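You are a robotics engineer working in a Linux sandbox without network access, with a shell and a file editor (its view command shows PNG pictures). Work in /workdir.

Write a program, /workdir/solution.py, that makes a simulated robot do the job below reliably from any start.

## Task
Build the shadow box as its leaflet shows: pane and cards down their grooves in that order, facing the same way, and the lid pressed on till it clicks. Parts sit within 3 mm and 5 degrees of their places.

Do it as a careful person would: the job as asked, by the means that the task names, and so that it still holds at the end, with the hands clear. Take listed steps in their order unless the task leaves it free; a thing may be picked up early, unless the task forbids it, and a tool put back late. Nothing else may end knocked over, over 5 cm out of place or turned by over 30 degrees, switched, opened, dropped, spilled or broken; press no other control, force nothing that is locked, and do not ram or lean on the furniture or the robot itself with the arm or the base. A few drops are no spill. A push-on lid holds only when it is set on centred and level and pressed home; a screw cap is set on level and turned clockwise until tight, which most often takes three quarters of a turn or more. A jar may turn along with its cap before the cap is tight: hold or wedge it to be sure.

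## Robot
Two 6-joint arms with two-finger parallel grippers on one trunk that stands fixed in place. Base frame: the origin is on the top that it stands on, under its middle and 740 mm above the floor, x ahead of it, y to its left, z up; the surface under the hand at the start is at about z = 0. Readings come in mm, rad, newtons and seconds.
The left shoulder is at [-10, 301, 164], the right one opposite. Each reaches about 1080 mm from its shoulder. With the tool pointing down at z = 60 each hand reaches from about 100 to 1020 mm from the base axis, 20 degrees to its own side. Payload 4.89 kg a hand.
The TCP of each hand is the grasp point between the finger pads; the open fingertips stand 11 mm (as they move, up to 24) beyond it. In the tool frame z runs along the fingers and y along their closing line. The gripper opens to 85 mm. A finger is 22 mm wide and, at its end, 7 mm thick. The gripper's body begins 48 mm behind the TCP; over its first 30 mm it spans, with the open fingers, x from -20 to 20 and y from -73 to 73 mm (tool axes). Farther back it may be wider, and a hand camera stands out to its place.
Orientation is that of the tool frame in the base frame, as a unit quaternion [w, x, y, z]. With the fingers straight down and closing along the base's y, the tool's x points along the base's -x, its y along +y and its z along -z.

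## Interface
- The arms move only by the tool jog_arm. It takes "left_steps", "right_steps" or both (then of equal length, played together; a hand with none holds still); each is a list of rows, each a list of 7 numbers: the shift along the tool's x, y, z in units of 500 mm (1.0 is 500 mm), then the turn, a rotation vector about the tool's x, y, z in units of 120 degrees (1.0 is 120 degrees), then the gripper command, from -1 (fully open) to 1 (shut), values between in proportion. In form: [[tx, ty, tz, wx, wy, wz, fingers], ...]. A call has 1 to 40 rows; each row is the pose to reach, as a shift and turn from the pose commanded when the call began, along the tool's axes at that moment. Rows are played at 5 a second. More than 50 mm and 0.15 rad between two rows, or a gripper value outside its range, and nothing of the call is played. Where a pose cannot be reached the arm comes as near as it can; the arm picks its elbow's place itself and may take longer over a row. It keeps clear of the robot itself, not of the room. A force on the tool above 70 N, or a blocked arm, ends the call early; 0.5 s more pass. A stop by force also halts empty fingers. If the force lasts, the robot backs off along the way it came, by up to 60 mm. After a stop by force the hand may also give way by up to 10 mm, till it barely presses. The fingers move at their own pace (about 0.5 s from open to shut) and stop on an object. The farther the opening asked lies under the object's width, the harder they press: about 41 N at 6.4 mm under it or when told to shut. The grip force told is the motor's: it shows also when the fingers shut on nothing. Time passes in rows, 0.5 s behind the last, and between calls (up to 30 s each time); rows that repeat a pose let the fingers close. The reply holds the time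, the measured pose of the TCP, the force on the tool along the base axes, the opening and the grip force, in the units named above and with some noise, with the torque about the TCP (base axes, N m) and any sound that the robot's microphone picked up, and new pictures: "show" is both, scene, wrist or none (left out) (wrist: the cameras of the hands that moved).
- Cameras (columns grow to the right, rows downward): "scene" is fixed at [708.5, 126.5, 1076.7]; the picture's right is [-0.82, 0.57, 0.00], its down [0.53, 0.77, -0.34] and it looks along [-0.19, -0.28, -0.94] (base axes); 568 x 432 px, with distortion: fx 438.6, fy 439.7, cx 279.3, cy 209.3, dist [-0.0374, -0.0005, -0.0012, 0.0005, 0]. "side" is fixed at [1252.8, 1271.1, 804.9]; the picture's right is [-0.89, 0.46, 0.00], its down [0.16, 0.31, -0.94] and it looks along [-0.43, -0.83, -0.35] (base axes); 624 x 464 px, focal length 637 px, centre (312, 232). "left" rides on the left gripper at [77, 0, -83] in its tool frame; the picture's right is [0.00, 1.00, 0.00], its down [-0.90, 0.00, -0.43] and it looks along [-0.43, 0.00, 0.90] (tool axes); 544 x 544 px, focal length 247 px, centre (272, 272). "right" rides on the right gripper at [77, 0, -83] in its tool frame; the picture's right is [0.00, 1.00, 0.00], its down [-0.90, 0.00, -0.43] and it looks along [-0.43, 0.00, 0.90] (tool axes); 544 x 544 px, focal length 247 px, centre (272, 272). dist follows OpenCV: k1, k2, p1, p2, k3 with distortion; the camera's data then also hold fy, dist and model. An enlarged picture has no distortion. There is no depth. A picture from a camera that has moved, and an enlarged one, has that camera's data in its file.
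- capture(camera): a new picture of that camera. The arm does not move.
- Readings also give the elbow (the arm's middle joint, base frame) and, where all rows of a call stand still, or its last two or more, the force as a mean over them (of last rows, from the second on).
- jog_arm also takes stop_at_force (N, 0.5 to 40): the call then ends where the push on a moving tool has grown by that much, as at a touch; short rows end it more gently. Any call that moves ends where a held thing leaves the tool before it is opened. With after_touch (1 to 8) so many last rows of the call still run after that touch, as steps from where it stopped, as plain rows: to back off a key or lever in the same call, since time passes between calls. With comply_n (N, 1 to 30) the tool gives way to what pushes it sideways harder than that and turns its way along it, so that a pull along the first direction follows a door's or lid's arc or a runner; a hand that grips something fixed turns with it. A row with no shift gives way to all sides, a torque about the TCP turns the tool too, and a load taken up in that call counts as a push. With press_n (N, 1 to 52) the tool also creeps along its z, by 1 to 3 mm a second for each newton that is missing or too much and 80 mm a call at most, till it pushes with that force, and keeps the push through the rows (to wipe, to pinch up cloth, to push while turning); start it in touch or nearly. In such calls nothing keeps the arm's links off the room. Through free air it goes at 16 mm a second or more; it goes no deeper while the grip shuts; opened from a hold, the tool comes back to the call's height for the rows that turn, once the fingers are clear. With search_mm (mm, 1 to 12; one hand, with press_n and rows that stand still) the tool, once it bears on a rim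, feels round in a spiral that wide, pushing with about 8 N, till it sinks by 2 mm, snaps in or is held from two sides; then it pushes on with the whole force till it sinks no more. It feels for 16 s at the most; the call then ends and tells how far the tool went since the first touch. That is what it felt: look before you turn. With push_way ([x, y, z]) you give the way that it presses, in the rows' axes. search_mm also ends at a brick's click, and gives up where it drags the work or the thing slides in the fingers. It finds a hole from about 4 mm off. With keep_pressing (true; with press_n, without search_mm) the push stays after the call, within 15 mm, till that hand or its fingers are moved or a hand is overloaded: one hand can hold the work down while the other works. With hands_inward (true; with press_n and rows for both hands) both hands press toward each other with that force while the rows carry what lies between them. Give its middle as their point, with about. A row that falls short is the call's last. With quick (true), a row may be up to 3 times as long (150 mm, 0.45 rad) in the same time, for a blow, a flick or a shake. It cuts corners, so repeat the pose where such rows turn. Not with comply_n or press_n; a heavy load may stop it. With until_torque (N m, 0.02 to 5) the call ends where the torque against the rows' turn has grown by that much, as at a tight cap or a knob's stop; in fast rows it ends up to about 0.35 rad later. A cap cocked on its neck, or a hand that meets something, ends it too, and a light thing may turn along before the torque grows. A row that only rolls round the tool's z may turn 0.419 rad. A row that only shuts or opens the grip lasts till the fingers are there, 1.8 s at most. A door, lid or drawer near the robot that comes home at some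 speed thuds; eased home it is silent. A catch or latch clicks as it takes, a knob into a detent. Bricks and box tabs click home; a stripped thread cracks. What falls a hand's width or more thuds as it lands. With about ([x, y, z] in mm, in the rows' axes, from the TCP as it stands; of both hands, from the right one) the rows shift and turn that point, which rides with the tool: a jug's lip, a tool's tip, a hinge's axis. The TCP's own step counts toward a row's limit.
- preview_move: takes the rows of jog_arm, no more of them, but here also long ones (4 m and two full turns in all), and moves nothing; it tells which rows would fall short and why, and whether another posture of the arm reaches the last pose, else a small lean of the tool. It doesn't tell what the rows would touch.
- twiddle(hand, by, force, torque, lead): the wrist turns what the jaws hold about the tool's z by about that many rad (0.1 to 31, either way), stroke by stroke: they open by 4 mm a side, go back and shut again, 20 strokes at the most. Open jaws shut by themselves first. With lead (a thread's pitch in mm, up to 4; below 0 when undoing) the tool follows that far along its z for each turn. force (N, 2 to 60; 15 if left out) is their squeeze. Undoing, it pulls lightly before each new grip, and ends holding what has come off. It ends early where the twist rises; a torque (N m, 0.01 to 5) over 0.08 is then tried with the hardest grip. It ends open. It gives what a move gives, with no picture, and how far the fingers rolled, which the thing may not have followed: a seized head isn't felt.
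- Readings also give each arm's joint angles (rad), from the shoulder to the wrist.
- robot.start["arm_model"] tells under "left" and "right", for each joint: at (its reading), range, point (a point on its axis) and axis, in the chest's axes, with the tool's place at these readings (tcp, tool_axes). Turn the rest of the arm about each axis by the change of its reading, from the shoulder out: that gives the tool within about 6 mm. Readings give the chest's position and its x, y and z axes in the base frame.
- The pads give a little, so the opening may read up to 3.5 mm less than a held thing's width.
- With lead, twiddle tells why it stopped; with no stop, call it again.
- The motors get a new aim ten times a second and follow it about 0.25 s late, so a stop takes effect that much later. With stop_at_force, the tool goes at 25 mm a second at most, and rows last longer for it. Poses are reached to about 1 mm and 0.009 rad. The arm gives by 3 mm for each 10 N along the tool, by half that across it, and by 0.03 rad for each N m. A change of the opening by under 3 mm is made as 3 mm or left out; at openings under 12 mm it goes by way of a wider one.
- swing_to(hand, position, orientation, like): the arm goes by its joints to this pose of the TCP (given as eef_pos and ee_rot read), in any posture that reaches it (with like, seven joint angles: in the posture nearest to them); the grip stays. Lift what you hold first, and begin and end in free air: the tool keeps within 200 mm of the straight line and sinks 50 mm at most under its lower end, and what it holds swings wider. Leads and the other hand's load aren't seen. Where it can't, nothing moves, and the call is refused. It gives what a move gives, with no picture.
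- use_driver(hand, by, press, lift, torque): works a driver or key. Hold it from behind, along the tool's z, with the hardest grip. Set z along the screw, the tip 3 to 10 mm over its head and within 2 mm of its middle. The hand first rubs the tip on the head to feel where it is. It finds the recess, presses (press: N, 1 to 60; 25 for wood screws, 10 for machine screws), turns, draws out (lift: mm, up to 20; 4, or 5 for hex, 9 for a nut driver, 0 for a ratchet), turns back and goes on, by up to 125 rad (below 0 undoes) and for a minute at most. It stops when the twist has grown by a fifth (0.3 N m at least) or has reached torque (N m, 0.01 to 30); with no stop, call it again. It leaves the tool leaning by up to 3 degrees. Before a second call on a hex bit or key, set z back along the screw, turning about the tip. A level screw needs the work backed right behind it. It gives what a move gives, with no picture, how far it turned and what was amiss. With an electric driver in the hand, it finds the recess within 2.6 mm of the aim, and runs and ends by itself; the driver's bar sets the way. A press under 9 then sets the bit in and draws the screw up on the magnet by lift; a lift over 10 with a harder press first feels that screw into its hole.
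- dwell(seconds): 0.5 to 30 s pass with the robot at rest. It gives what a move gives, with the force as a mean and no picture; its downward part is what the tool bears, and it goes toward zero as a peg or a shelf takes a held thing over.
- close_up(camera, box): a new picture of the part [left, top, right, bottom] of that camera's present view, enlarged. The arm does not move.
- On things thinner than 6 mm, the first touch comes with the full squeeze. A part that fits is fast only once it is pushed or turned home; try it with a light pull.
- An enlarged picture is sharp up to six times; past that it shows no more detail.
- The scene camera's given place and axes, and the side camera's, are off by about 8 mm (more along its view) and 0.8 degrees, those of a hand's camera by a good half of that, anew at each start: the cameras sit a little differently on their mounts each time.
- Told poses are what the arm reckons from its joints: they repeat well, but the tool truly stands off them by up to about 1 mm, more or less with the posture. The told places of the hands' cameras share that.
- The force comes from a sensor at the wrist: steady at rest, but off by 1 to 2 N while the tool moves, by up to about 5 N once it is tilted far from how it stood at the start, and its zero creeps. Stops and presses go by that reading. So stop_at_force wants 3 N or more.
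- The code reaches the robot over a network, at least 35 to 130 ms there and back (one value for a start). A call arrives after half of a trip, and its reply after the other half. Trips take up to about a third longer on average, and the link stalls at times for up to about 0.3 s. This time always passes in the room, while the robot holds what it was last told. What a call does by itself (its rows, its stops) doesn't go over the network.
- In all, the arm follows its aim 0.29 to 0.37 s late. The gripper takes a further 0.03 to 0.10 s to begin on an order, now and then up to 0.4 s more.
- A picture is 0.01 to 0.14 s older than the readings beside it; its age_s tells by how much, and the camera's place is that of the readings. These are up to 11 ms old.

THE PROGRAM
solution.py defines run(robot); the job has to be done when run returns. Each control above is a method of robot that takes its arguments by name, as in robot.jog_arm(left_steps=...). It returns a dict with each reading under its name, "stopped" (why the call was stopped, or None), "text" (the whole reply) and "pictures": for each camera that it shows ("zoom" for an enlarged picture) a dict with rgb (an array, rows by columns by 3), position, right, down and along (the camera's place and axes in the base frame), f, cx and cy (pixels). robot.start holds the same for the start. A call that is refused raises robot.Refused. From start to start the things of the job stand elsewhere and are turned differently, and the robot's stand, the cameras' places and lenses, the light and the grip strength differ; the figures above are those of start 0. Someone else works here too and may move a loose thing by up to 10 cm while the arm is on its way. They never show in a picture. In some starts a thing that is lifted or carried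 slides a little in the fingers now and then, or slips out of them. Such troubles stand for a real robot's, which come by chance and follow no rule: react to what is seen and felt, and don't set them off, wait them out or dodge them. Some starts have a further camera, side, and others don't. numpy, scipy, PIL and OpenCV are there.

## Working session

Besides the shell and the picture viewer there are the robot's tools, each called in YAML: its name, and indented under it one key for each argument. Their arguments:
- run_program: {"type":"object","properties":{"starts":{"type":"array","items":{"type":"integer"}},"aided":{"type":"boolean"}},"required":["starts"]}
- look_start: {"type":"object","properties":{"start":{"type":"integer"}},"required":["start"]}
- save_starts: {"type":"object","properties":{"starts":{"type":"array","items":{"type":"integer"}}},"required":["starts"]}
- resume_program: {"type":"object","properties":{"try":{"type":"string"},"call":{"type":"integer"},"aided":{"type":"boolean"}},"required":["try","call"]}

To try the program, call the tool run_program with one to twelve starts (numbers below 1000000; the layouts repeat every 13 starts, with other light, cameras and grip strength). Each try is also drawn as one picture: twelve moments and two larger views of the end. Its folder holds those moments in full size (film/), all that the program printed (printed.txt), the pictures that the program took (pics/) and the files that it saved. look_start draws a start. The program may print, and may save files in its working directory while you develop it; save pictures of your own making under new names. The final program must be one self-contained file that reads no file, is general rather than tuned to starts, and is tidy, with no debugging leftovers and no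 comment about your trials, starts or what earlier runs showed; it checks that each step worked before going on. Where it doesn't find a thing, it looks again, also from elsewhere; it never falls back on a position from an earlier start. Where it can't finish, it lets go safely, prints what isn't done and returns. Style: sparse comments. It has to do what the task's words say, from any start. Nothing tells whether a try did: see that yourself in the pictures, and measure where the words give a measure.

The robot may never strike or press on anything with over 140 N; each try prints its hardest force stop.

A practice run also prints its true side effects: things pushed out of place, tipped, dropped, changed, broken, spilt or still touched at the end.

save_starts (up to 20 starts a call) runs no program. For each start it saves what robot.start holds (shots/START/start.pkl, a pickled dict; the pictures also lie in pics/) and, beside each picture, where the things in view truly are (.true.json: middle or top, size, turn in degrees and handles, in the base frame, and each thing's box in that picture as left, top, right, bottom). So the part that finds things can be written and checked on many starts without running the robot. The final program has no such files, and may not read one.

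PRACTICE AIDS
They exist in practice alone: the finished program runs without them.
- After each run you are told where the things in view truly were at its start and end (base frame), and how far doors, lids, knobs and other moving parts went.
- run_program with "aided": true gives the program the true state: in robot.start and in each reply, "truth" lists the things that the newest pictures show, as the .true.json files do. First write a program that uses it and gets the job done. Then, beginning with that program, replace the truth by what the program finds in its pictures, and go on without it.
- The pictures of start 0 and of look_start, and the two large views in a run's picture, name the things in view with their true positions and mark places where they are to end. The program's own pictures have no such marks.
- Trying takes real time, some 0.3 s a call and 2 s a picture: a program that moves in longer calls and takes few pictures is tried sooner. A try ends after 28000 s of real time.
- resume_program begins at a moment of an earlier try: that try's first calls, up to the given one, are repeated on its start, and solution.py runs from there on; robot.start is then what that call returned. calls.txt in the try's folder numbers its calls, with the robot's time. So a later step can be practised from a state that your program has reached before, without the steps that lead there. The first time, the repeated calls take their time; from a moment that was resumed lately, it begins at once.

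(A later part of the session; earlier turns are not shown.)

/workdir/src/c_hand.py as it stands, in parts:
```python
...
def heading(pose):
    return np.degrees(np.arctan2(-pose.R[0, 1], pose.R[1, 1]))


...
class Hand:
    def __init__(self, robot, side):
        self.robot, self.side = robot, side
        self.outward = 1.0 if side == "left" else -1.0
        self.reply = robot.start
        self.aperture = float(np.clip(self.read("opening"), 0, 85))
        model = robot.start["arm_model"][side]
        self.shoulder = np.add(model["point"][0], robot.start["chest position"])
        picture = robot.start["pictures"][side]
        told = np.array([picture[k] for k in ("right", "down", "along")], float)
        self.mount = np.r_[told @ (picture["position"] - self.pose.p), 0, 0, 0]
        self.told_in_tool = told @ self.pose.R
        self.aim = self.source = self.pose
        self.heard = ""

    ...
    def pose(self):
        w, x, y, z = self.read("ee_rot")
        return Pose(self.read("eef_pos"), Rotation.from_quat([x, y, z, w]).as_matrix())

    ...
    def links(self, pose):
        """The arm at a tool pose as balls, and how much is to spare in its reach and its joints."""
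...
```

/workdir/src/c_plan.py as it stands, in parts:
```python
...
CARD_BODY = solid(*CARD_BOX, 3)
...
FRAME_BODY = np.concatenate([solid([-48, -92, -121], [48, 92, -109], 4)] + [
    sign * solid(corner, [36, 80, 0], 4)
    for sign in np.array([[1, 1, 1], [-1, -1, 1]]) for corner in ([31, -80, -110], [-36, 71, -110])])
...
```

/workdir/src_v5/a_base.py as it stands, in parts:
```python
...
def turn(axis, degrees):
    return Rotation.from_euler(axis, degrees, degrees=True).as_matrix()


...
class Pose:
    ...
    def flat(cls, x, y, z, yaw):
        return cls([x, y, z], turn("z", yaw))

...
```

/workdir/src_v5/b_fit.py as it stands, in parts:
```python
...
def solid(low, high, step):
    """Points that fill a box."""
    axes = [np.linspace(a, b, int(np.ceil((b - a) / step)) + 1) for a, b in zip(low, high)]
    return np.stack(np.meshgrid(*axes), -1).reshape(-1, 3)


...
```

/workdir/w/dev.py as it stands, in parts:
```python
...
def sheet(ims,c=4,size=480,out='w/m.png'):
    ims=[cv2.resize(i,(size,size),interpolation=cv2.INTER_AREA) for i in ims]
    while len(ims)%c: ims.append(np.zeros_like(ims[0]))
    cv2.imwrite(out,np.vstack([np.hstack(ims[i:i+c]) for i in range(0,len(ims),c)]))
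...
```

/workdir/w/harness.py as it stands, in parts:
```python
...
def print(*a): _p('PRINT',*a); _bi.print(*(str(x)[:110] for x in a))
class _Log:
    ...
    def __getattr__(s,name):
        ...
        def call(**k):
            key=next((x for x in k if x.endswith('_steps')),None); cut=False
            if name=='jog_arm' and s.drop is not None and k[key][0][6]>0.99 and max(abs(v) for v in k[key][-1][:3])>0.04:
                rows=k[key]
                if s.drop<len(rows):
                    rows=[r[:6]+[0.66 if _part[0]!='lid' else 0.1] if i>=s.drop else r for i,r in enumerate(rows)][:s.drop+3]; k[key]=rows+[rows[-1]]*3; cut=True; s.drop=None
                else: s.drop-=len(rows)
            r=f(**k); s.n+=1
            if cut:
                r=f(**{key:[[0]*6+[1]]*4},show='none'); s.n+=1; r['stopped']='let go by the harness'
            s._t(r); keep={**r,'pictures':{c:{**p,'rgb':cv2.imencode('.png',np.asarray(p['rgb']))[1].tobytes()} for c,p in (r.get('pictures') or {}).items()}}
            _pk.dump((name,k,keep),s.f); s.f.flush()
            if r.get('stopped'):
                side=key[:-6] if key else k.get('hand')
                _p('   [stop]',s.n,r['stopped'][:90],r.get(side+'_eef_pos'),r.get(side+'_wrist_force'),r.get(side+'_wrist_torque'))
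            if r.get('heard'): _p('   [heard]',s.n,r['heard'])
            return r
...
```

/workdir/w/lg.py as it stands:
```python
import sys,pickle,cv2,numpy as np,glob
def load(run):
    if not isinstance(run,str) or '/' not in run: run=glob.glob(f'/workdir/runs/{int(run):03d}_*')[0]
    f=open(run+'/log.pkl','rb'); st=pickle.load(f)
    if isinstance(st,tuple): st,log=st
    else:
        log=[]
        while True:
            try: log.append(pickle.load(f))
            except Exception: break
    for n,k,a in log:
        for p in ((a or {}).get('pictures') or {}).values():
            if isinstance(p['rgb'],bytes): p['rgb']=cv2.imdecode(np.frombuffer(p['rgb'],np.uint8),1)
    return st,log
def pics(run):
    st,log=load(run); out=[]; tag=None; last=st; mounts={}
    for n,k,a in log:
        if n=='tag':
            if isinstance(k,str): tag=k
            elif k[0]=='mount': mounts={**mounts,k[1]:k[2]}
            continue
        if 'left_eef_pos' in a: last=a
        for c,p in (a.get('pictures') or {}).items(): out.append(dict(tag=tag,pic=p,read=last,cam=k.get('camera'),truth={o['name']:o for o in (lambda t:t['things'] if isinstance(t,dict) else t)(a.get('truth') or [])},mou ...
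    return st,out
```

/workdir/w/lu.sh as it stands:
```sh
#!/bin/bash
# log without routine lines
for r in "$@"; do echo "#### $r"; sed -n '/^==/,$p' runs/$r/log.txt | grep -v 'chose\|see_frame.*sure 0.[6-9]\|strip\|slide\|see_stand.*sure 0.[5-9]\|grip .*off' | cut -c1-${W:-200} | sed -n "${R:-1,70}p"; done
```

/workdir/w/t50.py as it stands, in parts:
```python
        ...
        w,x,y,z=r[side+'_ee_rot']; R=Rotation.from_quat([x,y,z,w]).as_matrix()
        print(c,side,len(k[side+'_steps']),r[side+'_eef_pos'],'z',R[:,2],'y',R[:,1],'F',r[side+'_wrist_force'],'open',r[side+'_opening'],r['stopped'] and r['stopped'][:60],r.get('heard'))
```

```bash
cd /workdir && R=1,200 w/lu.sh 020_start220 | sed -n '/== teal/,$p' | head -70
```

```text
== teal 160 461 MB
  topple 1
PRINT teal: toppled by the harness
   [moved] 185 shadow box leaflet [175.0, -77.0, 133.0] [178.0, -78.0, 133.0] 91.0 0
  191 hunt teal [ 506.9 -304.7   80.2] -0.7 sure 0.57 err [ 0.4 -0.  -0.8] 0.3 tilt 56
  197 hunt teal [ 507.5 -304.7   79.5] -1.3 sure 0.77 err [ 0.8 -0.1 -0.9] -0.3 tilt 56
  lies n [0.55, -0.01, -0.84] up [0.84, -0.01, 0.55] corners [81. 80. 25. 26.]
  shut 203 left [ 481.4 -231.6   70.5] [-0.53, -0.47, -0.71] F [-1.5 -0.1  1.7] open 6.7
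  205 scooped left off [-37.4  13.9  39.8] tilt 41 tip [  0.   61.5 -46.7] tool z [-0.53, -0.47, -0.71] grip 36.9 6.4
  210 hunt teal [460.9  31.6 348.3] -22.9 sure 0.19 err [22.4 -0.8 25.1] 21.1 tilt 2
PRINT teal: it could not be passed to the other hand
   [stop] 218 stopped in row 14 (left hand): the force on the tool changed by as much as was asked; the  [480.3, -232.4, 80.9] [-2.2, -0.9, 2.3] [0.01, -0.13, -0.16]
  230 hunt teal [ 507.1 -309.8   80.1] -1.2 sure 0.42 err [ 0.9 -0.3 -0.4] -0.2 tilt 45
  236 hunt teal [ 507.4 -309.9   79.9] -1.0 sure 0.72 err [ 0.8 -0.5 -0.2] 0.0 tilt 45
  lies n [0.7, -0.01, -0.71] up [0.71, -0.01, 0.7] corners [81. 80. 10. 11.]
   [moved] 242 black scenery card [507.0, -309.0, 59.0] [507.0, -311.0, 71.0] 89.0 3
   [moved] 243 black scenery card [507.0, -311.0, 71.0] [516.0, -310.0, 155.0] 104.0 5
   [moved] 244 black scenery card [516.0, -310.0, 155.0] [516.0, -310.0, 298.0] 104.0 5
  244 scooped left off [-0.6 -2.1 10.7] tilt 4 tip [  0.   63.6 -15.8] tool z [0.02, -0.27, -0.96] grip 37.9 3.9
   [moved] 245 black scenery card [516.0, -310.0, 298.0] [481.0, -3.0, 303.0] 90.0 2
  249 hunt teal [478.4   0.6 331.9] 0.0 sure 0.72 err [-0.1 -0.3  0.9] 0.0 tilt 3
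   [moved] 253 black scenery card [481.0, -4.0, 303.0] [485.0, -3.0, 303.0] 90.0 10
   [moved] 256 black scenery card [485.0, -3.0, 303.0] [443.0, -103.0, 245.0] 89.0 8
  257 see_frame box frame [446.3 -99.1 129.4] -0.2 sure 0.54 err [ 0.3  0.9 -0.6] -0.2 tilt 0
   [moved] 258 black scenery card [443.0, -103.0, 245.0] [444.0, -102.0, 215.0] 89.0 8
   [moved] 265 black scenery card [444.0, -102.0, 215.0] [443.0, -102.0, 187.0] 90.0 8
   [moved] 266 black scenery card [443.0, -102.0, 187.0] [443.0, -102.0, 173.0] 90.0 8
   [stop] 266 stopped in row 2 (right hand): the force on the tool changed by as much as was asked; the  [437.3, -131.3, 197.1] [-0.3, 0.7, 0.8] [-0.05, 0.0, 0.02]
   [moved] 267 black scenery card [443.0, -102.0, 173.0] [439.0, -102.0, 172.0] 90.0 12
   [moved] 268 black scenery card [439.0, -102.0, 172.0] [446.0, -100.0, 73.0] 90.0 0
  end [-9.  0.  3.] 89.0 0
== blue 273 472 MB
  topple -1
PRINT blue: toppled by the harness
  302 hunt blue [ 489.1 -308.1   26.1] -96.1 sure 0.81 err [0.1 0.2 0.1] 85.9 tilt 90
  306 hunt blue [ 489.3 -308.    25.7] 97.4 sure 0.82 err [ 0.3  0.2 -0.3] -80.6 tilt 90
  lies n [-0.0, 0.0, 1.0] up [-1.0, 0.04, -0.0] corners [25. 24. 24. 25.]
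  306 see_stand black [ 484.1 -296.8  108.5] -2.0 sure 0.09 err [  39.8 -196.8  -14.5] -2.0 tilt 0
  shut 312 left [ 586.4 -237.8   43.6] [-0.21, -0.69, -0.69] F [ 0.5 -2.5  2.3] open 10.4
  314 scooped left off [ 4.7 -6.3 -1.4] tilt 104 tip [  0.   60.3 -90.4] tool z [-0.21, -0.68, -0.7] grip 32.4 2.0
  319 hunt blue [490.   56.3 326.2] 0.2 sure 0.79 err [0.  0.9 0.5] -0.8 tilt 63
  shut 322 right [489.9  61.3 328. ] [0.0, 0.8, -0.6] F [-0.4  0.   0.5] open 1.7
   [stop] 329 stopped in row 21 (right hand): the force on the tool changed by as much as was asked; the [446.6, -96.3, 219.5] [0.5, -0.3, 0.4] [0.07, 0.07, -0.02]
   [stop] 336 stopped in row 15 (right hand): the force on the tool changed by as much as was asked; the [446.4, -93.7, 224.8] [0.0, -0.6, 0.4] [0.08, -0.03, 0.0]
   [stop] 342 stopped in row 16 (right hand): the force on the tool changed by as much as was asked; the [446.8, -98.0, 225.2] [-0.5, 0.0, 0.4] [0.06, -0.09, 0.0]
   [stop] 350 stopped in row 14 (right hand): the force on the tool changed by as much as was asked; the [447.3, -92.1, 226.1] [-0.2, -0.3, 0.3] [0.02, -0.05, 0.01]
   [stop] 357 stopped in row 15 (right hand): the force on the tool changed by as much as was asked; the [446.3, -100.1, 226.0] [-0.2, 0.2, 0.9] [-0.07, -0.04, 0.0]
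PRINT blue: it does not go into its groove
   [stop] 367 stopped in row 11 (right hand): the force on the tool changed by as much as was asked; the [588.4, -304.1, 121.3] [0.3, 0.1, 0.7] [0.01, 0.02, -0.02]
  381 hunt blue [ 486.5 -306.9   25.6] -13.0 sure 0.70 err [ 0.5  0.5 -0.4] -12.0 tilt 90
  385 hunt blue [ 486.5 -307.1   26.1] 58.4 sure 0.79 err [0.5 0.3 0. ] 59.4 tilt 90
  lies n [0.0, 0.0, 1.0] up [-1.0, 0.01, 0.0] corners [25. 25. 25. 25.]
  385 see_stand black [ 487.7 -305.5  108.7] -0.4 sure 0.07 err [  40.  -205.5  -14.3] -0.4 tilt 0
  shut 397 left [ 573.  -235.1   44.1] [-0.19, -0.69, -0.7] F [ 1.  -3.   2.8] open 11.2
  399 scooped left off [ 2.5 -6.8 -1.6] tilt 103 tip [  0.   60.3 -81.4] tool z [-0.19, -0.68, -0.71] grip 32.4 2.0
  404 hunt blue [490.8  55.1 326. ] 0.3 sure 0.78 err [-0.3  0.4 -0.2] -0.7 tilt 62
  shut 410 right [491.1  60.1 328.3] [-0.0, 0.79, -0.61] F [-1.1 -0.1  0.2] open 1.7
   [stop] 419 stopped in row 21 (right hand): the force on the tool changed by as much as was asked; the [447.0, -95.4, 219.7] [-0.1, 0.0, 0.8] [0.06, -0.03, 0.0]
   [stop] 424 stopped in row 16 (right hand): the force on the tool changed by as much as was asked; the [447.4, -93.2, 225.2] [-0.4, -0.7, 0.2] [0.08, -0.06, 0.01]
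   [stop] 429 stopped in row 16 (right hand): the force on the tool changed by as much as was asked; the [446.8, -97.1, 224.9] [-0.2, -0.3, 0.6] [0.09, -0.04, 0.0]
   [stop] 435 stopped in row 14 (right hand): the force on the tool changed by as much as was asked; the [447.2, -91.6, 226.4] [-0.4, -0.8, 0.5] [0.13, -0.08, 0.01]
   [stop] 446 stopped in row 15 (right hand): the force on the tool changed by as much as was asked; the [447.3, -99.1, 226.3] [0.0, -0.3, 0.7] [-0.01, -0.01, -0.02]
PRINT blue: it does not go into its groove
   [stop] 455 stopped in row 11 (right hand): the force on the tool changed by as much as was asked; the [587.3, -305.2, 121.6] [-0.3, -0.9, 0.7] [0.09, -0.05, -0.01]
  469 hunt blue [ 587.9 -325.4  118.5] 0.7 sure 0.44 err [ 0.  -0.9  0. ] 0.7 tilt 9
  473 hunt blue [ 588.5 -324.6  117. ] 0.3 sure 0.86 err [ 0.5 -0.3 -1.4] 0.3 tilt 9
  lies n [1.0, 0.01, -0.02] up [0.02, -0.15, 0.99] corners [107. 127.  28.   8.]
  473 see_stand black [ 488.  -326.3  108.4] 0.3 sure 0.00 err [  45.  -226.2  -14.6] 0.3 tilt 0
  shut 485 left [ 588.4 -255.3  127.3] [-0.01, -0.6, -0.8] F [ 0.1 -1.3 -0.6] open 2.0
  487 scooped left off [-1.2  0.4  0.4] tilt 9 tip [  0.  53. -17.] tool z [-0.01, -0.6, -0.8] grip 32.2 2.0
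```

```bash
cd /workdir && cat > w/t60.py <<'E'
from dev import *
def fk(st,side,q):
    m=st['arm_model'][side]; P=np.array(m['point'],float); A=np.array(m['axis'],float); tcp=np.array(m['tcp'],float); pts=np.r_[P,[tcp]]
    for i in range(7):
        if np.linalg.norm(A[i])<0.5: continue
        R=Rotation.from_rotvec(A[i]/np.linalg.norm(A[i])*(q[i]-m['at'][i])).as_matrix()
        pts[i+1:]=(pts[i+1:]-pts[i])@R.T+pts[i]; A[i+1:]=A[i+1:]@R.T
    return pts+st['chest position'],A
def calls(run):
    st,log=load('runs/'+run); c=0
    for n,k,r in log:
        if n=='tag': continue
        c+=1+(r.get('stopped')=='let go by the harness'); yield st,c,n,k,r
if __name__=='__main__':
  run,a,b=sys.argv[1],int(sys.argv[2]),int(sys.argv[3])
  for st,c,n,k,r in calls(run):
    if a<=c<=b and n=='jog_arm':
        side=[x for x in k if x.endswith('_steps')][0][:-6]
        class R: start=st
        h=Hand(R,side); h.reply=r; q=r[side+'_joint angles']; pts,A=fk(st,side,q); L,sp=h.links(h.pose)
        print(c,side,len(k[side+'_steps']),h.pose.p,'z',h.pose.R[:,2],'hd',round(heading(h.pose)),'q',np.array(q),'spare',round(sp),(r['stopped'] or '')[:70])
        if len(sys.argv)>4:
            print('    fk',pts[3:].round().tolist()); print('    model elbow',L[36,:3].round(),'w1',L[47,:3].round(),'knuckle',L[59,:3].round(),'wrist',L[71,:3].round()); print(r['text'][:600] if sys.argv[4]=='t' else '')
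E
export PYTHONPATH=$PYTHONPATH:w; python3 w/t60.py 020_start209 68 70 v;  python3 w/t60.py 020_start214 174 184; python3 w/t60.py 020_start210 232 253
```

```text
68 left 21 [ 353.2 -152.4  329. ] z [ 0.   -0.71 -0.71] hd 0 q [0.67 0.07 0.   1.87 2.49 0.99 0.84] spare 175 
    fk [[77.0, 397.0, 588.0], [364.0, 171.0, 448.0], [286.0, 71.0, 447.0], [353.0, -52.0, 429.0], [353.0, -152.0, 329.0]]
    model elbow [ 81. 403. 588.] w1 [364. 171. 447.] knuckle [286.  71. 447.] wrist [352.  18. 500.]

69 left 15 [ 353.1 -151.6   78.5] z [ 0.   -0.71 -0.71] hd 0 q [0.67 0.49 0.   2.14 3.19 0.99 0.84] spare 175 
    fk [[213.0, 291.0, 539.0], [364.0, 172.0, 198.0], [285.0, 72.0, 198.0], [353.0, -51.0, 180.0], [353.0, -152.0, 79.0]]
    model elbow [217. 296. 539.] w1 [364. 172. 197.] knuckle [285.  72. 197.] wrist [352.  19. 250.]

70 left 4 [ 354.9 -176.3   68.5] z [ 0.   -0.71 -0.71] hd 0 q [0.7  0.55 0.   2.08 3.2  1.   0.88] spare 178 stopped in row 3 (left hand): the arm was blocked (forearm on somethin
    fk [[225.0, 271.0, 526.0], [373.0, 146.0, 186.0], [290.0, 49.0, 186.0], [355.0, -76.0, 169.0], [355.0, -176.0, 69.0]]
    model elbow [229. 276. 526.] w1 [372. 146. 185.] knuckle [290.  49. 185.] wrist [354.  -5. 240.]

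174 left 9 [ 448.  -230.   164.9] z [-0.2   0.17 -0.96] hd 90 q [0.84 0.85 0.   0.77 1.36 1.53 2.38] spare 43 
175 left 2 [ 448.  -230.1  164.9] z [-0.2   0.17 -0.96] hd 90 q [0.84 0.85 0.   0.77 1.36 1.53 2.38] spare 43 
176 right 2 [ 239.2 -269.2  639.6] z [ 0. -0. -1.] hd 0 q [ 0.09 -0.34  0.    0.97  0.63  1.57  0.09] spare 77 
177 left 4 [ 448.  -230.1  164.9] z [-0.2   0.17 -0.96] hd 90 q [0.84 0.85 0.   0.77 1.36 1.53 2.38] spare 43 
178 left 4 [ 455.7 -236.4  203.8] z [-0.2   0.17 -0.96] hd 90 q [0.84 0.89 0.   0.61 1.23 1.53 2.38] spare 20 
179 left 8 [ 447.6 -234.7  312.5] z [-0.19  0.15 -0.97] hd 89 q [0.85 1.04 0.   0.02 0.82 1.53 2.39] spare -17 stopped in row 6 (left hand): the arm was blocked (upper arm on someth
180 left 2 [ 447.2 -234.7  313. ] z [-0.19  0.15 -0.97] hd 89 q [0.85 1.04 0.   0.02 0.82 1.53 2.39] spare -17 
181 right 2 [ 239.2 -269.2  639.6] z [ 0. -0. -1.] hd 0 q [ 0.09 -0.34  0.    0.97  0.63  1.57  0.09] spare 77 
182 left 4 [ 447.3 -234.6  312.9] z [-0.19  0.15 -0.97] hd 89 q [0.85 1.04 0.   0.02 0.82 1.53 2.39] spare -17 
183 left 4 [ 447.  -234.4  314.2] z [-0.19  0.15 -0.97] hd 89 q [0.85 1.04 0.   0.02 0.82 1.53 2.39] spare -17 
184 left 2 [ 446.4 -232.3  320.9] z [-0.18  0.15 -0.97] hd 89 q [0.85 1.02 0.   0.03 0.82 1.54 2.39] spare -17 
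232 left 2 [ 421.5 -338.2  106. ] z [-0.   -0.17 -0.99] hd -90 q [ 0.94  0.84  0.    1.02  2.    1.47 -0.63] spare 87 
233 left 2 [ 420.4 -337.8  106.1] z [-0.   -0.17 -0.99] hd -90 q [ 0.94  0.84  0.    1.02  2.    1.47 -0.63] spare 88 
234 left 2 [ 420.5 -338.6  105.6] z [-0.   -0.17 -0.99] hd -90 q [ 0.94  0.85  0.    1.02  2.    1.47 -0.63] spare 87 
235 left 4 [ 420.5 -338.4  105.6] z [-0.   -0.18 -0.98] hd -90 q [ 0.94  0.84  0.    1.03  2.02  1.46 -0.63] spare 89 
236 left 3 [ 420.7 -338.7  129.1] z [-0.   -0.18 -0.98] hd -90 q [ 0.94  0.82  0.    1.    1.97  1.46 -0.63] spare 83 
237 left 4 [ 435.6 -338.2  121.3] z [-0.2  -0.19 -0.96] hd -88 q [ 0.87  0.9   0.    0.86  1.78  1.3  -0.65] spare 57 
238 left 4 [ 435.6 -338.2  121.2] z [-0.2  -0.19 -0.96] hd -88 q [ 0.87  0.9   0.    0.86  1.78  1.3  -0.65] spare 57 
239 left 9 [ 445.3 -337.9  164.7] z [-0.2  -0.19 -0.96] hd -88 q [ 0.86  0.9   0.    0.76  1.67  1.3  -0.66] spare 40 
240 left 2 [ 445.3 -338.   164.7] z [-0.2  -0.19 -0.96] hd -88 q [ 0.86  0.9   0.    0.76  1.67  1.3  -0.66] spare 40 
241 right 2 [ 239.2 -268.6  640.2] z [ 0.  0. -1.] hd 0 q [ 0.09 -0.33  0.    0.96  0.63  1.57  0.09] spare 76 
242 left 4 [ 445.3 -338.   164.7] z [-0.2  -0.19 -0.96] hd -88 q [ 0.86  0.9   0.    0.76  1.67  1.3  -0.66] spare 40 
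243 left 4 [ 453.1 -330.2  203.7] z [-0.2  -0.19 -0.96] hd -88 q [ 0.85  0.88  0.    0.68  1.58  1.3  -0.67] spare 30 
244 left 8 [ 452.9 -330.1  317.1] z [-0.19 -0.18 -0.96] hd -88 q [ 0.85  1.06  0.    0.05  1.12  1.3  -0.67] spare -17 
245 left 2 [ 452.8 -329.9  316.6] z [-0.2  -0.19 -0.96] hd -88 q [ 0.85  1.06  0.    0.05  1.11  1.3  -0.67] spare -17 
246 right 2 [ 239.2 -268.7  640.2] z [ 0.  0. -1.] hd 0 q [ 0.09 -0.33  0.    0.96  0.63  1.57  0.09] spare 76 
247 left 4 [ 452.8 -329.9  316.6] z [-0.2  -0.19 -0.96] hd -88 q [ 0.85  1.06  0.    0.05  1.11  1.3  -0.67] spare -17 
248 left 4 [ 454.  -326.6  324.7] z [-0.2  -0.19 -0.96] hd -88 q [ 0.84  1.06  0.    0.03  1.1   1.29 -0.68] spare -17 
249 left 2 [ 453.  -325.2  329.8] z [-0.19 -0.2  -0.96] hd -88 q [ 0.84  1.05  0.    0.02  1.09  1.29 -0.67] spare -17 
250 left 25 [239.9 269.4 641.4] z [ 0.  0. -1.] hd 0 q [ 0.09 -0.33  0.    0.96  0.63  1.57  0.09] spare 75 
251 right 4 [ 239.2 -268.6  640.2] z [ 0.  0. -1.] hd 0 q [ 0.09 -0.33  0.    0.96  0.63  1.57  0.09] spare 76 
252 right 4 [ 239.3 -268.7  680. ] z [ 0.  0. -1.] hd 0 q [ 0.09 -0.23  0.    0.73  0.5   1.57  0.09] spare 37 
253 right 3 [ 239.8 -270.7  640. ] z [-0.   -0.01 -1.  ] hd 0 q [ 0.09 -0.33  0.    0.96  0.63  1.58  0.1 ] spare 76 
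```

```bash
cd /workdir && export PYTHONPATH=$PYTHONPATH:w; cat > w/t61.py <<'E'
from t60 import *
run,a,b,name=sys.argv[1],int(sys.argv[2]),int(sys.argv[3]),sys.argv[4]; ims=[]
for st,c,n,k,r in calls(run):
    if not a<=c<=b: continue
    t=r.get('truth') or []; t=t['things'] if isinstance(t,dict) else t
    o=[(o['name'][:5],o['centre'],o['yaw'],o['tilt']) for o in t if any(x in o['name'] for x in name.split(','))]
    if n=='jog_arm':
        side=[x for x in k if x.endswith('_steps')][0][:-6]
        print(c,side,r[side+'_eef_pos'],'F',r[side+'_wrist_force'],'open',r[side+'_opening'],*o,(r['stopped'] or '')[:50])
    for p in (r.get('pictures') or {}).values():
        im=np.ascontiguousarray(p['rgb'][...,::-1]); cv2.putText(im,str(c),(4,20),0,0.7,(255,0,255),2); ims.append(im)
if ims: sheet(ims[-8:],4,400)
E
python3 w/t61.py 020_start220 194 249 teal,black
```

```text
194 right [423.0, -301.2, 334.9] F [-0.6, -0.7, -0.3] open 85.1 ('black', [507.0, -309.0, 59.0], 89.0, 3) ('teal ', [465.0, -304.0, 53.0], 89.0, 56) 
196 right [392.6, -241.4, 350.9] F [-1.1, -1.1, -0.9] open 85.1 ('black', [507.0, -309.0, 59.0], 89.0, 3) ('teal ', [465.0, -304.0, 53.0], 89.0, 56) 
198 right [239.4, -269.9, 639.6] F [0.5, -0.7, -0.3] open 85.1 ('black', [507.0, -309.0, 59.0], 89.0, 3) ('teal ', [465.0, -304.0, 53.0], 89.0, 56) 
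199 left [513.7, -205.0, 330.1] F [-0.9, -0.9, 0.2] open 26.9 ('black', [507.0, -309.0, 59.0], 89.0, 3) ('teal ', [465.0, -304.0, 53.0], 89.0, 56) 
200 left [512.9, -205.0, 109.3] F [-1.3, -1.1, 0.8] open 26.9 ('black', [507.0, -309.0, 59.0], 89.0, 3) ('teal ', [465.0, -304.0, 53.0], 89.0, 56) 
201 left [486.6, -228.8, 73.4] F [-1.3, -1.0, 0.9] open 26.9 ('black', [507.0, -309.0, 59.0], 89.0, 3) ('teal ', [465.0, -304.0, 53.0], 89.0, 56) 
202 left [481.4, -231.8, 70.2] F [-1.4, -0.9, 0.6] open 26.9 ('black', [507.0, -309.0, 59.0], 89.0, 3) ('teal ', [465.0, -304.0, 53.0], 89.0, 56) 
203 left [481.4, -231.6, 70.5] F [-1.5, -0.1, 1.7] open 6.7 ('black', [507.0, -309.0, 59.0], 89.0, 3) ('teal ', [434.0, -289.0, 84.0], 56.0, 41) 
204 left [481.1, -231.6, 170.2] F [-1.3, -1.0, -0.1] open 6.7 ('black', [507.0, -309.0, 59.0], 89.0, 3) ('teal ', [434.0, -290.0, 183.0], 57.0, 41) 
205 left [481.0, -231.0, 329.9] F [-1.1, -0.4, -0.2] open 6.4 ('black', [507.0, -309.0, 59.0], 89.0, 3) ('teal ', [434.0, -289.0, 343.0], 57.0, 41) 
206 left [478.9, 71.6, 299.8] F [0.1, -1.4, -0.9] open 6.4 ('black', [507.0, -309.0, 59.0], 89.0, 3) ('teal ', [432.0, 18.0, 276.0], 45.0, 2) 
207 right [404.8, -46.7, 422.3] F [-0.1, 0.0, -0.3] open 30.0 ('black', [507.0, -309.0, 59.0], 89.0, 3) ('teal ', [432.0, 17.0, 276.0], 46.0, 2) 
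209 right [555.0, -46.7, 421.7] F [-0.4, 0.1, -0.1] open 30.0 ('black', [507.0, -309.0, 59.0], 89.0, 3) ('teal ', [433.0, 17.0, 276.0], 46.0, 2) 
211 left [479.0, 71.6, 299.7] F [-0.1, -1.4, -1.3] open 6.4 ('black', [507.0, -309.0, 59.0], 89.0, 3) ('teal ', [433.0, 16.0, 276.0], 46.0, 2) 
212 right [554.8, -46.7, 421.6] F [-0.5, 0.1, -0.3] open 30.0 ('black', [507.0, -309.0, 59.0], 89.0, 3) ('teal ', [433.0, 16.0, 276.0], 47.0, 2) 
213 right [554.8, -46.7, 421.6] F [-0.4, 0.0, -0.2] open 30.0 ('black', [507.0, -309.0, 59.0], 89.0, 3) ('teal ', [433.0, 16.0, 276.0], 47.0, 2) 
214 right [555.3, -63.8, 458.0] F [-0.1, 0.4, -0.6] open 30.0 ('black', [507.0, -309.0, 59.0], 89.0, 3) ('teal ', [434.0, 16.0, 276.0], 47.0, 2) 
215 right [241.4, -271.2, 640.7] F [0.6, -0.2, -0.5] open 30.0 ('black', [507.0, -309.0, 59.0], 89.0, 3) ('teal ', [434.0, 15.0, 276.0], 48.0, 2) 
216 left [478.9, 71.6, 330.1] F [0.5, -0.8, -1.4] open 5.9 ('black', [507.0, -309.0, 59.0], 89.0, 3) ('teal ', [434.0, 15.0, 306.0], 48.0, 2) 
217 left [480.8, -232.0, 331.1] F [-0.8, -0.5, 0.1] open 2.0 ('black', [507.0, -309.0, 59.0], 89.0, 3) ('teal ', [475.0, -307.0, 309.0], 97.0, 41) 
218 left [480.3, -232.4, 80.9] F [-2.2, -0.9, 2.3] open 2.5 ('black', [507.0, -309.0, 59.0], 89.0, 4) ('teal ', [470.0, -308.0, 63.0], 93.0, 41) stopped in row 14 (left hand): the force on the to
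219 left [481.3, -232.6, 80.9] F [-1.2, -1.3, -0.2] open 16.8 ('black', [507.0, -309.0, 59.0], 89.0, 3) ('teal ', [466.0, -311.0, 50.0], 89.0, 37) 
220 left [501.8, -212.9, 108.8] F [-0.6, -1.4, 0.2] open 16.8 ('black', [507.0, -309.0, 59.0], 89.0, 3) ('teal ', [471.0, -309.0, 45.0], 89.0, 45) 
221 left [501.8, -213.7, 329.9] F [-0.8, -1.0, 0.1] open 16.8 ('black', [507.0, -309.0, 59.0], 89.0, 3) ('teal ', [471.0, -309.0, 45.0], 89.0, 45) 
222 left [241.0, 269.9, 640.3] F [0.4, -0.2, 0.8] open 16.8 ('black', [507.0, -309.0, 59.0], 89.0, 3) ('teal ', [471.0, -309.0, 45.0], 89.0, 45) 
223 left [241.1, 269.9, 640.3] F [0.4, -0.5, 0.9] open 16.8 ('black', [507.0, -309.0, 59.0], 89.0, 3) ('teal ', [471.0, -309.0, 45.0], 89.0, 45) 
224 right [490.7, -151.8, 291.4] F [-0.4, -0.8, 0.3] open 85.1 ('black', [507.0, -309.0, 59.0], 89.0, 3) ('teal ', [471.0, -309.0, 45.0], 89.0, 45) 
226 right [493.1, -117.4, 291.3] F [0.4, -0.5, 0.0] open 85.1 ('black', [507.0, -309.0, 59.0], 89.0, 3) ('teal ', [471.0, -309.0, 45.0], 89.0, 45) 
227 right [494.5, -83.8, 291.3] F [0.0, -0.3, -0.2] open 85.1 ('black', [507.0, -309.0, 59.0], 89.0, 3) ('teal ', [471.0, -309.0, 45.0], 89.0, 45) 
229 right [410.5, -115.1, 334.5] F [0.0, -0.9, -0.9] open 85.1 ('black', [507.0, -309.0, 59.0], 89.0, 3) ('teal ', [471.0, -309.0, 45.0], 89.0, 45) 
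231 right [514.6, -275.2, 291.4] F [-0.1, -0.1, -0.4] open 85.1 ('black', [507.0, -309.0, 59.0], 89.0, 3) ('teal ', [471.0, -309.0, 45.0], 89.0, 45) 
233 right [430.5, -307.5, 335.3] F [-0.3, 0.0, -0.9] open 85.1 ('black', [507.0, -309.0, 59.0], 89.0, 3) ('teal ', [471.0, -309.0, 45.0], 89.0, 45) 
235 right [399.2, -246.9, 350.9] F [-0.5, -0.9, -1.1] open 85.1 ('black', [507.0, -309.0, 59.0], 89.0, 3) ('teal ', [471.0, -309.0, 45.0], 89.0, 45) 
237 right [239.3, -270.7, 639.8] F [0.4, -0.1, -0.3] open 85.1 ('black', [507.0, -309.0, 59.0], 89.0, 3) ('teal ', [471.0, -309.0, 45.0], 89.0, 45) 
238 left [503.4, -225.0, 330.9] F [0.2, -0.3, -0.5] open 26.0 ('black', [507.0, -309.0, 59.0], 89.0, 3) ('teal ', [471.0, -309.0, 45.0], 89.0, 45) 
239 left [503.0, -224.9, 140.4] F [-0.1, -0.9, -0.4] open 26.0 ('black', [507.0, -309.0, 59.0], 89.0, 3) ('teal ', [471.0, -309.0, 45.0], 89.0, 45) 
240 left [504.4, -238.1, 91.3] F [0.2, -0.9, 0.0] open 26.0 ('black', [507.0, -309.0, 59.0], 89.0, 3) ('teal ', [471.0, -309.0, 45.0], 89.0, 45) 
241 left [499.7, -240.3, 87.0] F [0.4, -0.1, -0.2] open 26.0 ('black', [507.0, -309.0, 59.0], 89.0, 3) ('teal ', [471.0, -309.0, 45.0], 89.0, 45) 
242 left [503.4, -240.8, 98.8] F [7.7, -1.6, 19.3] open 14.8 ('black', [507.0, -311.0, 71.0], 89.0, 3) ('teal ', [480.0, -311.0, 52.0], 89.0, 32) 
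243 left [499.4, -240.3, 186.8] F [-0.2, -0.7, -1.0] open 3.9 ('black', [516.0, -310.0, 155.0], 104.0, 5) ('teal ', [512.0, -307.0, 133.0], 104.0, 4) 
244 left [498.9, -239.7, 329.8] F [0.0, -1.1, -0.5] open 3.9 ('black', [516.0, -310.0, 298.0], 104.0, 5) ('teal ', [512.0, -306.0, 276.0], 104.0, 4) 
245 left [479.8, 71.0, 327.5] F [0.0, -0.6, -0.8] open 3.9 ('black', [481.0, -3.0, 303.0], 90.0, 2) ('teal ', [479.0, -1.0, 281.0], 90.0, 3) 
246 right [404.9, -36.0, 424.9] F [-0.3, -0.1, -0.2] open 30.0 ('black', [481.0, -3.0, 303.0], 90.0, 2) ('teal ', [479.0, -1.0, 281.0], 90.0, 3) 
248 right [554.7, -35.9, 425.1] F [-1.7, 0.0, 0.0] open 30.0 ('black', [481.0, -3.0, 303.0], 90.0, 2) ('teal ', [479.0, -1.0, 281.0], 90.0, 3) 
```

View /workdir/w/m.png

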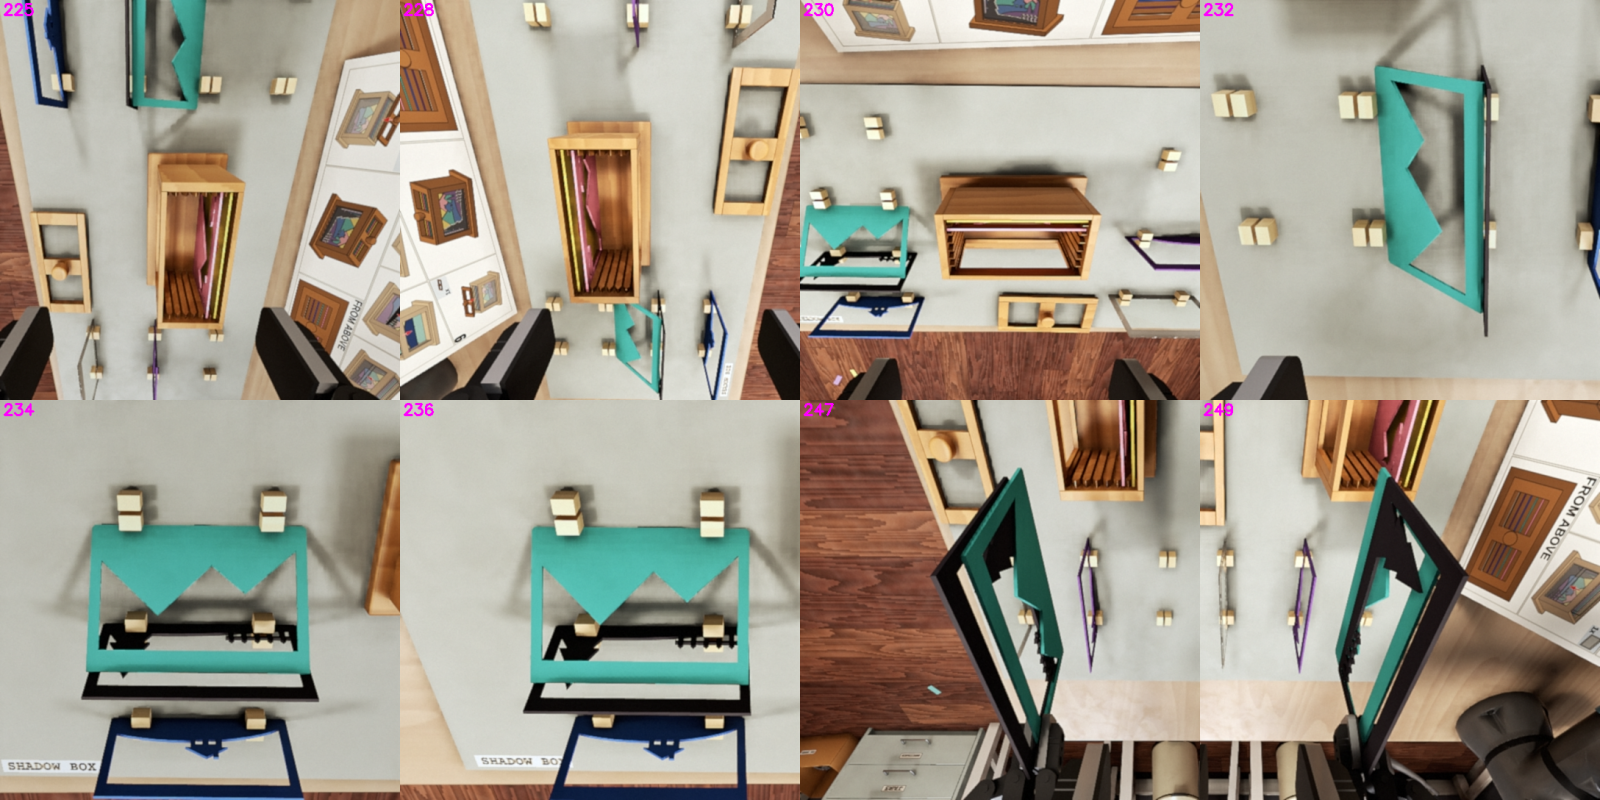

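```bash
cd /workdir && export PYTHONPATH=$PYTHONPATH:w; cat > w/t62.py <<'E'
from t60 import *
import glob,os,pickle
import lg
def raw(run):
    f=open('runs/'+run+'/log.pkl','rb'); st=pickle.load(f)
    if isinstance(st,tuple): return st
    log=[]
    while True:
        try: n,k,a=pickle.load(f)
        except Exception: break
        if a: a.pop('pictures',None)
        log.append((n,k,a))
    return st,log
def true_leaf(o):
    c=np.array(o['centre']); yaw=o['yaw']-90
    P=Pose.flat(0,0,3,yaw)@Pose([0,0,0],turn('y',-30)); pts=P(solid([0,-210,0],[0,210,300],5)); mid=P([0,0,150]); return pts+[c[0]+16-mid[0],c[1]-mid[1],0]
rows=[]
for d in sorted(glob.glob('runs/01[0-5]_*')+glob.glob('runs/018_*')+glob.glob('runs/02*')):
    run=d[5:]
    if not os.path.exists(d+'/log.pkl'): continue
    st,log=raw(run); T={}; c=0
    class R: start=st
    H={s:Hand(R,s) for s in('left','right')}
    for n,k,r in log:
        if n=='tag': continue
        c+=1+(r.get('stopped')=='let go by the harness'); old=dict(T)
        t=r.get('truth') or []; t=t['things'] if isinstance(t,dict) else t
        now={o['name']:o for o in t}; T.update(now)
        if n!='jog_arm': continue
        side=[x for x in k if x.endswith('_steps')][0][:-6]; h=H[side]; h.reply=r
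        pts,A=fk(st,side,r[side+'_joint angles']); elbow,w1,kn=pts[3],pts[4],pts[5]; wrist=h.pose.p-242*h.pose.R[:,2]
        if min(w1[2],kn[2],wrist[2])>380: continue
        for name,o in T.items():
            if name not in old: continue
            if 'leaflet' in name: P=true_leaf(old[name])
            elif ('card' in name or 'pane' in name) and old[name]['tilt']<5 and abs(old[name]['centre'][2]-59)<2: P=Pose.flat(*old[name]['centre'][:2],109,old[name]['yaw']-90)(CARD_BODY)
            elif 'frame' in name: P=Pose.flat(*old[name]['centre'][:2],130,old[name]['yaw']-90)(FRAME_BODY)
            else: continue
            moved=np.linalg.norm(np.subtract(o['centre'],old[name]['centre'])) if name in now else -1
            for part,a,b in (('fore',elbow,w1),('w1',w1,kn),('w2',kn,wrist)):
                u=(b-a)/np.linalg.norm(b-a); s=(P-a)@u; sc=np.clip(s,0,np.linalg.norm(b-a)); dist=np.linalg.norm(P-a-sc[:,None]*u,axis=1); i=dist.argmin()
                if dist[i]<(100 if part=='fore' else 72): rows.append((part,round(dist[i]),run,c,side,name[:12],round(moved,1),'along',round(s[i]-(np.linalg.norm(b-a) if s[i]>0 else 0)) if not 0<s[i]<np.linalg.norm(b-a) else 'mid'))
rows.sort(); seen=set()
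for r in rows:
    key=(r[0],r[2],r[5],r[6]>1.5,r[1]//5)
    if key not in seen: seen.add(key); print(*r)
E
python3 w/t62.py
```

```text
fore 45 020_start215 519 left wood type le 0.0 along mid
fore 50 020_start215 517 left wood type le 0.0 along mid
fore 53 020_start209 170 left pink scenery 3.2 along 47
fore 53 020_start209 171 left pink scenery 0.0 along 47
fore 55 020_start209 98 left pink scenery 12.1 along 48
fore 55 020_start214 70 left pink scenery 11.2 along 53
fore 55 020_start214 72 left pink scenery 1.4 along 53
fore 63 020_start210 119 left pink scenery 0.0 along 44
fore 64 020_start210 121 left pink scenery 5.7 along 44
fore 68 020_start209 135 left pink scenery 20.4 along 57
fore 68 020_start209 136 left pink scenery 0.0 along 59
fore 76 013_start128 117 left pink scenery 0.0 along 75
fore 77 020_start209 70 left pink scenery 5.1 along 66
fore 77 020_start209 71 left pink scenery 0.0 along 66
fore 80 013_start128 115 left pink scenery 0.0 along 78
fore 80 020_start220 397 left white rimmed 0.0 along 37
fore 81 020_start209 175 left pink scenery 17.1 along 72
fore 82 020_start215 516 left wood type le 0.0 along mid
fore 85 020_start215 521 left wood type le -1 along 37
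fore 86 020_start209 134 left pink scenery 0.0 along 77
fore 86 020_start220 312 left white rimmed 0.0 along 23
fore 87 013_start127 644 right black scener 0.0 along 45
fore 91 020_start219 271 left purple scene 0.0 along 41
fore 92 020_start219 270 left shadow box f 0.0 along 48
fore 93 020_start209 390 left white rimmed 0.0 along 27
fore 94 020_start214 69 left pink scenery 0.0 along 90
fore 95 020_start210 121 left shadow box f 0.0 along 74
fore 95 020_start219 269 left shadow box f 0.0 along 53
fore 97 020_start209 139 left pink scenery 1.0 along 85
fore 97 020_start209 170 left shadow box f 3.2 along 69
fore 99 020_start209 174 left shadow box f 0.0 along 70
fore 100 020_start209 171 left shadow box f 0.0 along 70
w1 1 020_start215 517 left wood type le 0.0 along mid
w1 13 020_start215 516 left wood type le 0.0 along mid
w1 50 018_start201 77 right shadow box l 8.1 along 33
w1 53 020_start209 170 left pink scenery 3.2 along mid
w1 53 020_start209 171 left pink scenery 0.0 along mid
w1 55 020_start209 98 left pink scenery 12.1 along mid
w1 55 020_start214 70 left pink scenery 11.2 along -5
w1 55 020_start214 72 left pink scenery 1.4 along -7
w1 61 020_start210 119 left pink scenery 0.0 along mid
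w1 62 020_start210 121 left pink scenery 5.7 along mid
w1 62 020_start219 271 left shadow box f 0.0 along mid
w1 63 018_start201 80 right shadow box l 0.0 along 43
w1 64 013_start127 644 right shadow box f 0.0 along mid
w1 65 018_start201 79 right shadow box l 0.0 along 41
w1 65 020_start219 269 left shadow box f 0.0 along mid
w1 66 020_start209 319 right shadow box l 0.0 along 35
w1 66 020_start219 409 right shadow box l 0.0 along 44
w1 67 013_start127 643 right shadow box f 0.0 along mid
w1 68 020_start209 135 left pink scenery 20.4 along mid
w1 68 020_start209 136 left pink scenery 0.0 along mid
w1 68 020_start215 69 right shadow box l 0.0 along 35
w1 70 020_start215 521 left wood type le -1 along mid
w1 71 020_start215 67 right shadow box l 0.0 along 38
w1 72 020_start219 408 right shadow box l 0.0 along 49
w2 11 020_start215 516 left wood type le 0.0 along mid
w2 21 020_start215 517 left wood type le 0.0 along mid
w2 26 020_start215 520 left wood type le 0.0 along mid
w2 50 018_start201 77 right shadow box l 8.1 along -26
w2 63 018_start201 80 right shadow box l 0.0 along -35
w2 65 018_start201 79 right shadow box l 0.0 along -39
w2 66 020_start209 319 right shadow box l 0.0 along -40
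w2 66 020_start219 409 right shadow box l 0.0 along -33
w2 67 013_start127 644 right shadow box f 0.0 along -41
w2 67 020_start219 271 left shadow box f 0.0 along -11
w2 68 020_start215 69 right shadow box l 0.0 along -44
w2 70 020_start219 269 left shadow box f 0.0 along -10
w2 71 020_start215 67 right shadow box l 0.0 along -43
w2 72 013_start127 643 right shadow box f 0.0 along -43
w2 72 020_start219 408 right shadow box l 0.0 along -33
```

```bash
cd /workdir && for r in 020_start209 020_start215 020_start219 020_start220; do echo "## $r"; grep -h "scooped\|PRINT\|moved\|\[stop\]" runs/$r/log.txt | grep -v "toppled by\|moved.*card" | awk '/moved/{c++; if(c>9) next} {print}' | cut -c1-170 | head -40; done | grep -v "hand): the force" | head -110
```

```text
## 020_start209
   [stop] 70 stopped in row 3 (left hand): the arm was blocked (forearm on something outside); the comm [354.9, -176.3, 68.5] [1.1, 1.2, -0.7] [-0.27, -0.01, -0.05]
PRINT yellow: the left arm did not get through: stopped in row 3 (left hand): the arm was blocked (forearm on something outside); the commanded pose is now the measured o
   [moved] 105 shadow box frame [445.0, -50.0, 70.0] [445.0, -53.0, 70.0] 90.0 0
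   [moved] 105 shadow box board [470.0, -50.0, 13.0] [470.0, -53.0, 13.0] 90.0 0
   [stop] 107 stopped in row 11 (left hand): the held thing left the tool; the commanded pose is now the [351.0, -197.4, 97.3] [1.0, 1.2, -0.7] [-0.26, -0.01, -0.03]
PRINT yellow: the left arm did not get through: stopped in row 11 (left hand): the held thing left the tool; the commanded pose is now the measured one
   [stop] 135 stopped in row 4 (left hand): the arm was blocked (forearm on something outside); the comm [352.8, -200.6, 65.0] [1.2, 1.4, -1.2] [-0.35, 0.02, -0.07]
PRINT yellow: the left arm did not get through: stopped in row 4 (left hand): the arm was blocked (forearm on something outside); the commanded pose is now the measured o
   [moved] 170 shadow box frame [446.0, -55.0, 70.0] [447.0, -58.0, 70.0] 90.0 0
   [moved] 170 white rimmed pane [573.0, 165.0, 59.0] [574.0, 162.0, 59.0] 90.0 3
   [moved] 170 shadow box lid [602.0, -59.0, 26.0] [603.0, -62.0, 26.0] -76.0 0
   [moved] 170 shadow box board [471.0, -55.0, 13.0] [472.0, -58.0, 13.0] 90.0 0
PRINT yellow: the fingers shut on nothing
   [moved] 189 shadow box leaflet [188.0, -119.0, 133.0] [193.0, -117.0, 133.0] 90.0 0
  202 scooped right off [-0.6 -2.5 -2.5] tilt 99 tip [  0.   57.4 -28.6] tool z [0.23, -0.77, -0.59] grip 34.4 2.1
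PRINT pink: it does not stand in its holder
  329 scooped right off [-1.4 -3.8 -1.5] tilt 110 tip [  0.   58.7 -93.5] tool z [0.36, -0.6, -0.71] grip 34.5 2.1
  394 scooped left off [ 0.7 -3.7 -2.4] tilt 102 tip [  0.   60.3 -90.4] tool z [-0.18, -0.68, -0.71] grip 35.2 2.1
PRINT Not done: purple, black, pane, lid. Stopped because the right arm did not get through: it fell short.
## 020_start215
  71 scooped right off [-0.7  0.9 -0.6] tilt 20 tip [  0.   58.  -47.2] tool z [0.3, -0.5, -0.81] grip 18.0 2.1
   [moved] 81 shadow box leaflet [165.0, -10.0, 133.0] [175.0, -11.0, 133.0] 92.0 0
PRINT pink: the right arm did not get through: it fell short
   [moved] 155 shadow box frame [445.0, -50.0, 70.0] [448.0, -49.0, 70.0] 89.0 0
  162 scooped left off [ 0.4  0.4 -0.4] tilt 100 tip [  0.  -60.3 -90.4] tool z [0.19, 0.68, -0.71] grip 18.5 2.1
   [moved] 250 shadow box leaflet [175.0, -11.0, 133.0] [182.0, -11.0, 133.0] 94.0 0
  254 scooped right off [ 1.   0.7 -0.9] tilt 90 tip [  0. -60. -84.] tool z [0.0, 0.71, -0.71] grip 18.0 2.1
  319 scooped right off [-0.5 -2.4 -1.7] tilt 90 tip [  0.  60. -93.] tool z [-0.0, -0.71, -0.7] grip 18.2 2.1
   [moved] 380 shadow box frame [449.0, -49.0, 70.0] [452.0, -48.0, 70.0] 86.0 0
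  384 scooped left off [-1.4  3.5 -2.2] tilt 78 tip [  0.  -60.3  -9.6] tool z [0.17, 0.69, -0.71] grip 18.3 2.1
   [moved] 417 shadow box lid [590.0, -45.0, 26.0] [593.0, -44.0, 26.0] -58.0 0
   [moved] 417 shadow box board [471.0, -76.0, 13.0] [474.0, -75.0, 13.0] 90.0 0
PRINT black: the right arm did not get through: it fell short
  452 scooped right off [-0.5  1.3 -0.3] tilt 81 tip [  0.  -60.3 -70.6] tool z [0.21, 0.78, -0.59] grip 18.0 2.1
  522 scooped left off [-0.1 -0.8 -1.1] tilt 90 tip [  0.  60. -84.] tool z [0.02, -0.7, -0.71] grip 17.9 2.1
## 020_start219
   [moved] 70 shadow box leaflet [189.0, -56.0, 133.0] [182.0, -55.0, 133.0] 90.0 0
  71 scooped right off [-11.1   4.5  -4.4] tilt 119 tip [  0.   46.8 -86.8] tool z [0.08, -0.77, -0.63] grip 25.9 2.0
   [moved] 193 shadow box frame [445.0, 50.0, 70.0] [448.0, 49.0, 70.0] 92.0 0
  198 scooped right off [ 0.4 -0.8  0.2] tilt 107 tip [  0.   58.7 -93.5] tool z [0.4, -0.71, -0.58] grip 25.8 2.0
  273 scooped left off [ 3.1 -3.  -1.3] tilt 136 tip [  0.   62.9 -92.9] tool z [0.25, -0.52, -0.82] grip 26.7 2.0
  349 scooped left off [-2.3 -2.7  2.1] tilt 81 tip [  0.  -60.3 -52.6] tool z [-0.18, 0.69, -0.71] grip 25.2 2.0
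  413 scooped right off [-0.  -2.6  0.2] tilt 60 tip [ 0.  62.9 -7.1] tool z [0.48, -0.52, -0.71] grip 25.2 2.0
  490 scooped left off [-1.6  0.3  0.1] tilt 90 tip [  0. -60. -93.] tool z [-0.03, 0.7, -0.71] grip 25.5 2.0
## 020_start220
  137 scooped left off [ 0.2 -1.  -2.4] tilt 80 tip [  0.   60.3 -86.6] tool z [-0.2, -0.68, -0.71] grip 32.0 2.0
   [moved] 185 shadow box leaflet [175.0, -77.0, 133.0] [178.0, -78.0, 133.0] 91.0 0
  205 scooped left off [-37.4  13.9  39.8] tilt 41 tip [  0.   61.5 -46.7] tool z [-0.53, -0.47, -0.71] grip 36.9 6.4
PRINT teal: it could not be passed to the other hand
  244 scooped left off [-0.6 -2.1 10.7] tilt 4 tip [  0.   63.6 -15.8] tool z [0.02, -0.27, -0.96] grip 37.9 3.9
  314 scooped left off [ 4.7 -6.3 -1.4] tilt 104 tip [  0.   60.3 -90.4] tool z [-0.21, -0.68, -0.7] grip 32.4 2.0
PRINT blue: it does not go into its groove
  399 scooped left off [ 2.5 -6.8 -1.6] tilt 103 tip [  0.   60.3 -81.4] tool z [-0.19, -0.68, -0.71] grip 32.4 2.0
PRINT blue: it does not go into its groove
  487 scooped left off [-1.2  0.4  0.4] tilt 9 tip [  0.  53. -17.] tool z [-0.01, -0.6, -0.8] grip 32.2 2.0
PRINT blue: it does not go into its groove
   [stop] 539 stopped in row 6 (right hand): the held thing left the tool; the commanded pose is now the [529.0, -230.5, 330.0] [-0.7, -0.2, -0.5] [0.0, -0.11, -0.05]
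PRINT Not done: blue, purple, black, pane, lid. Stopped because the right arm did not get through: stopped in row 6 (right hand): the held thing left the tool; the comman
```

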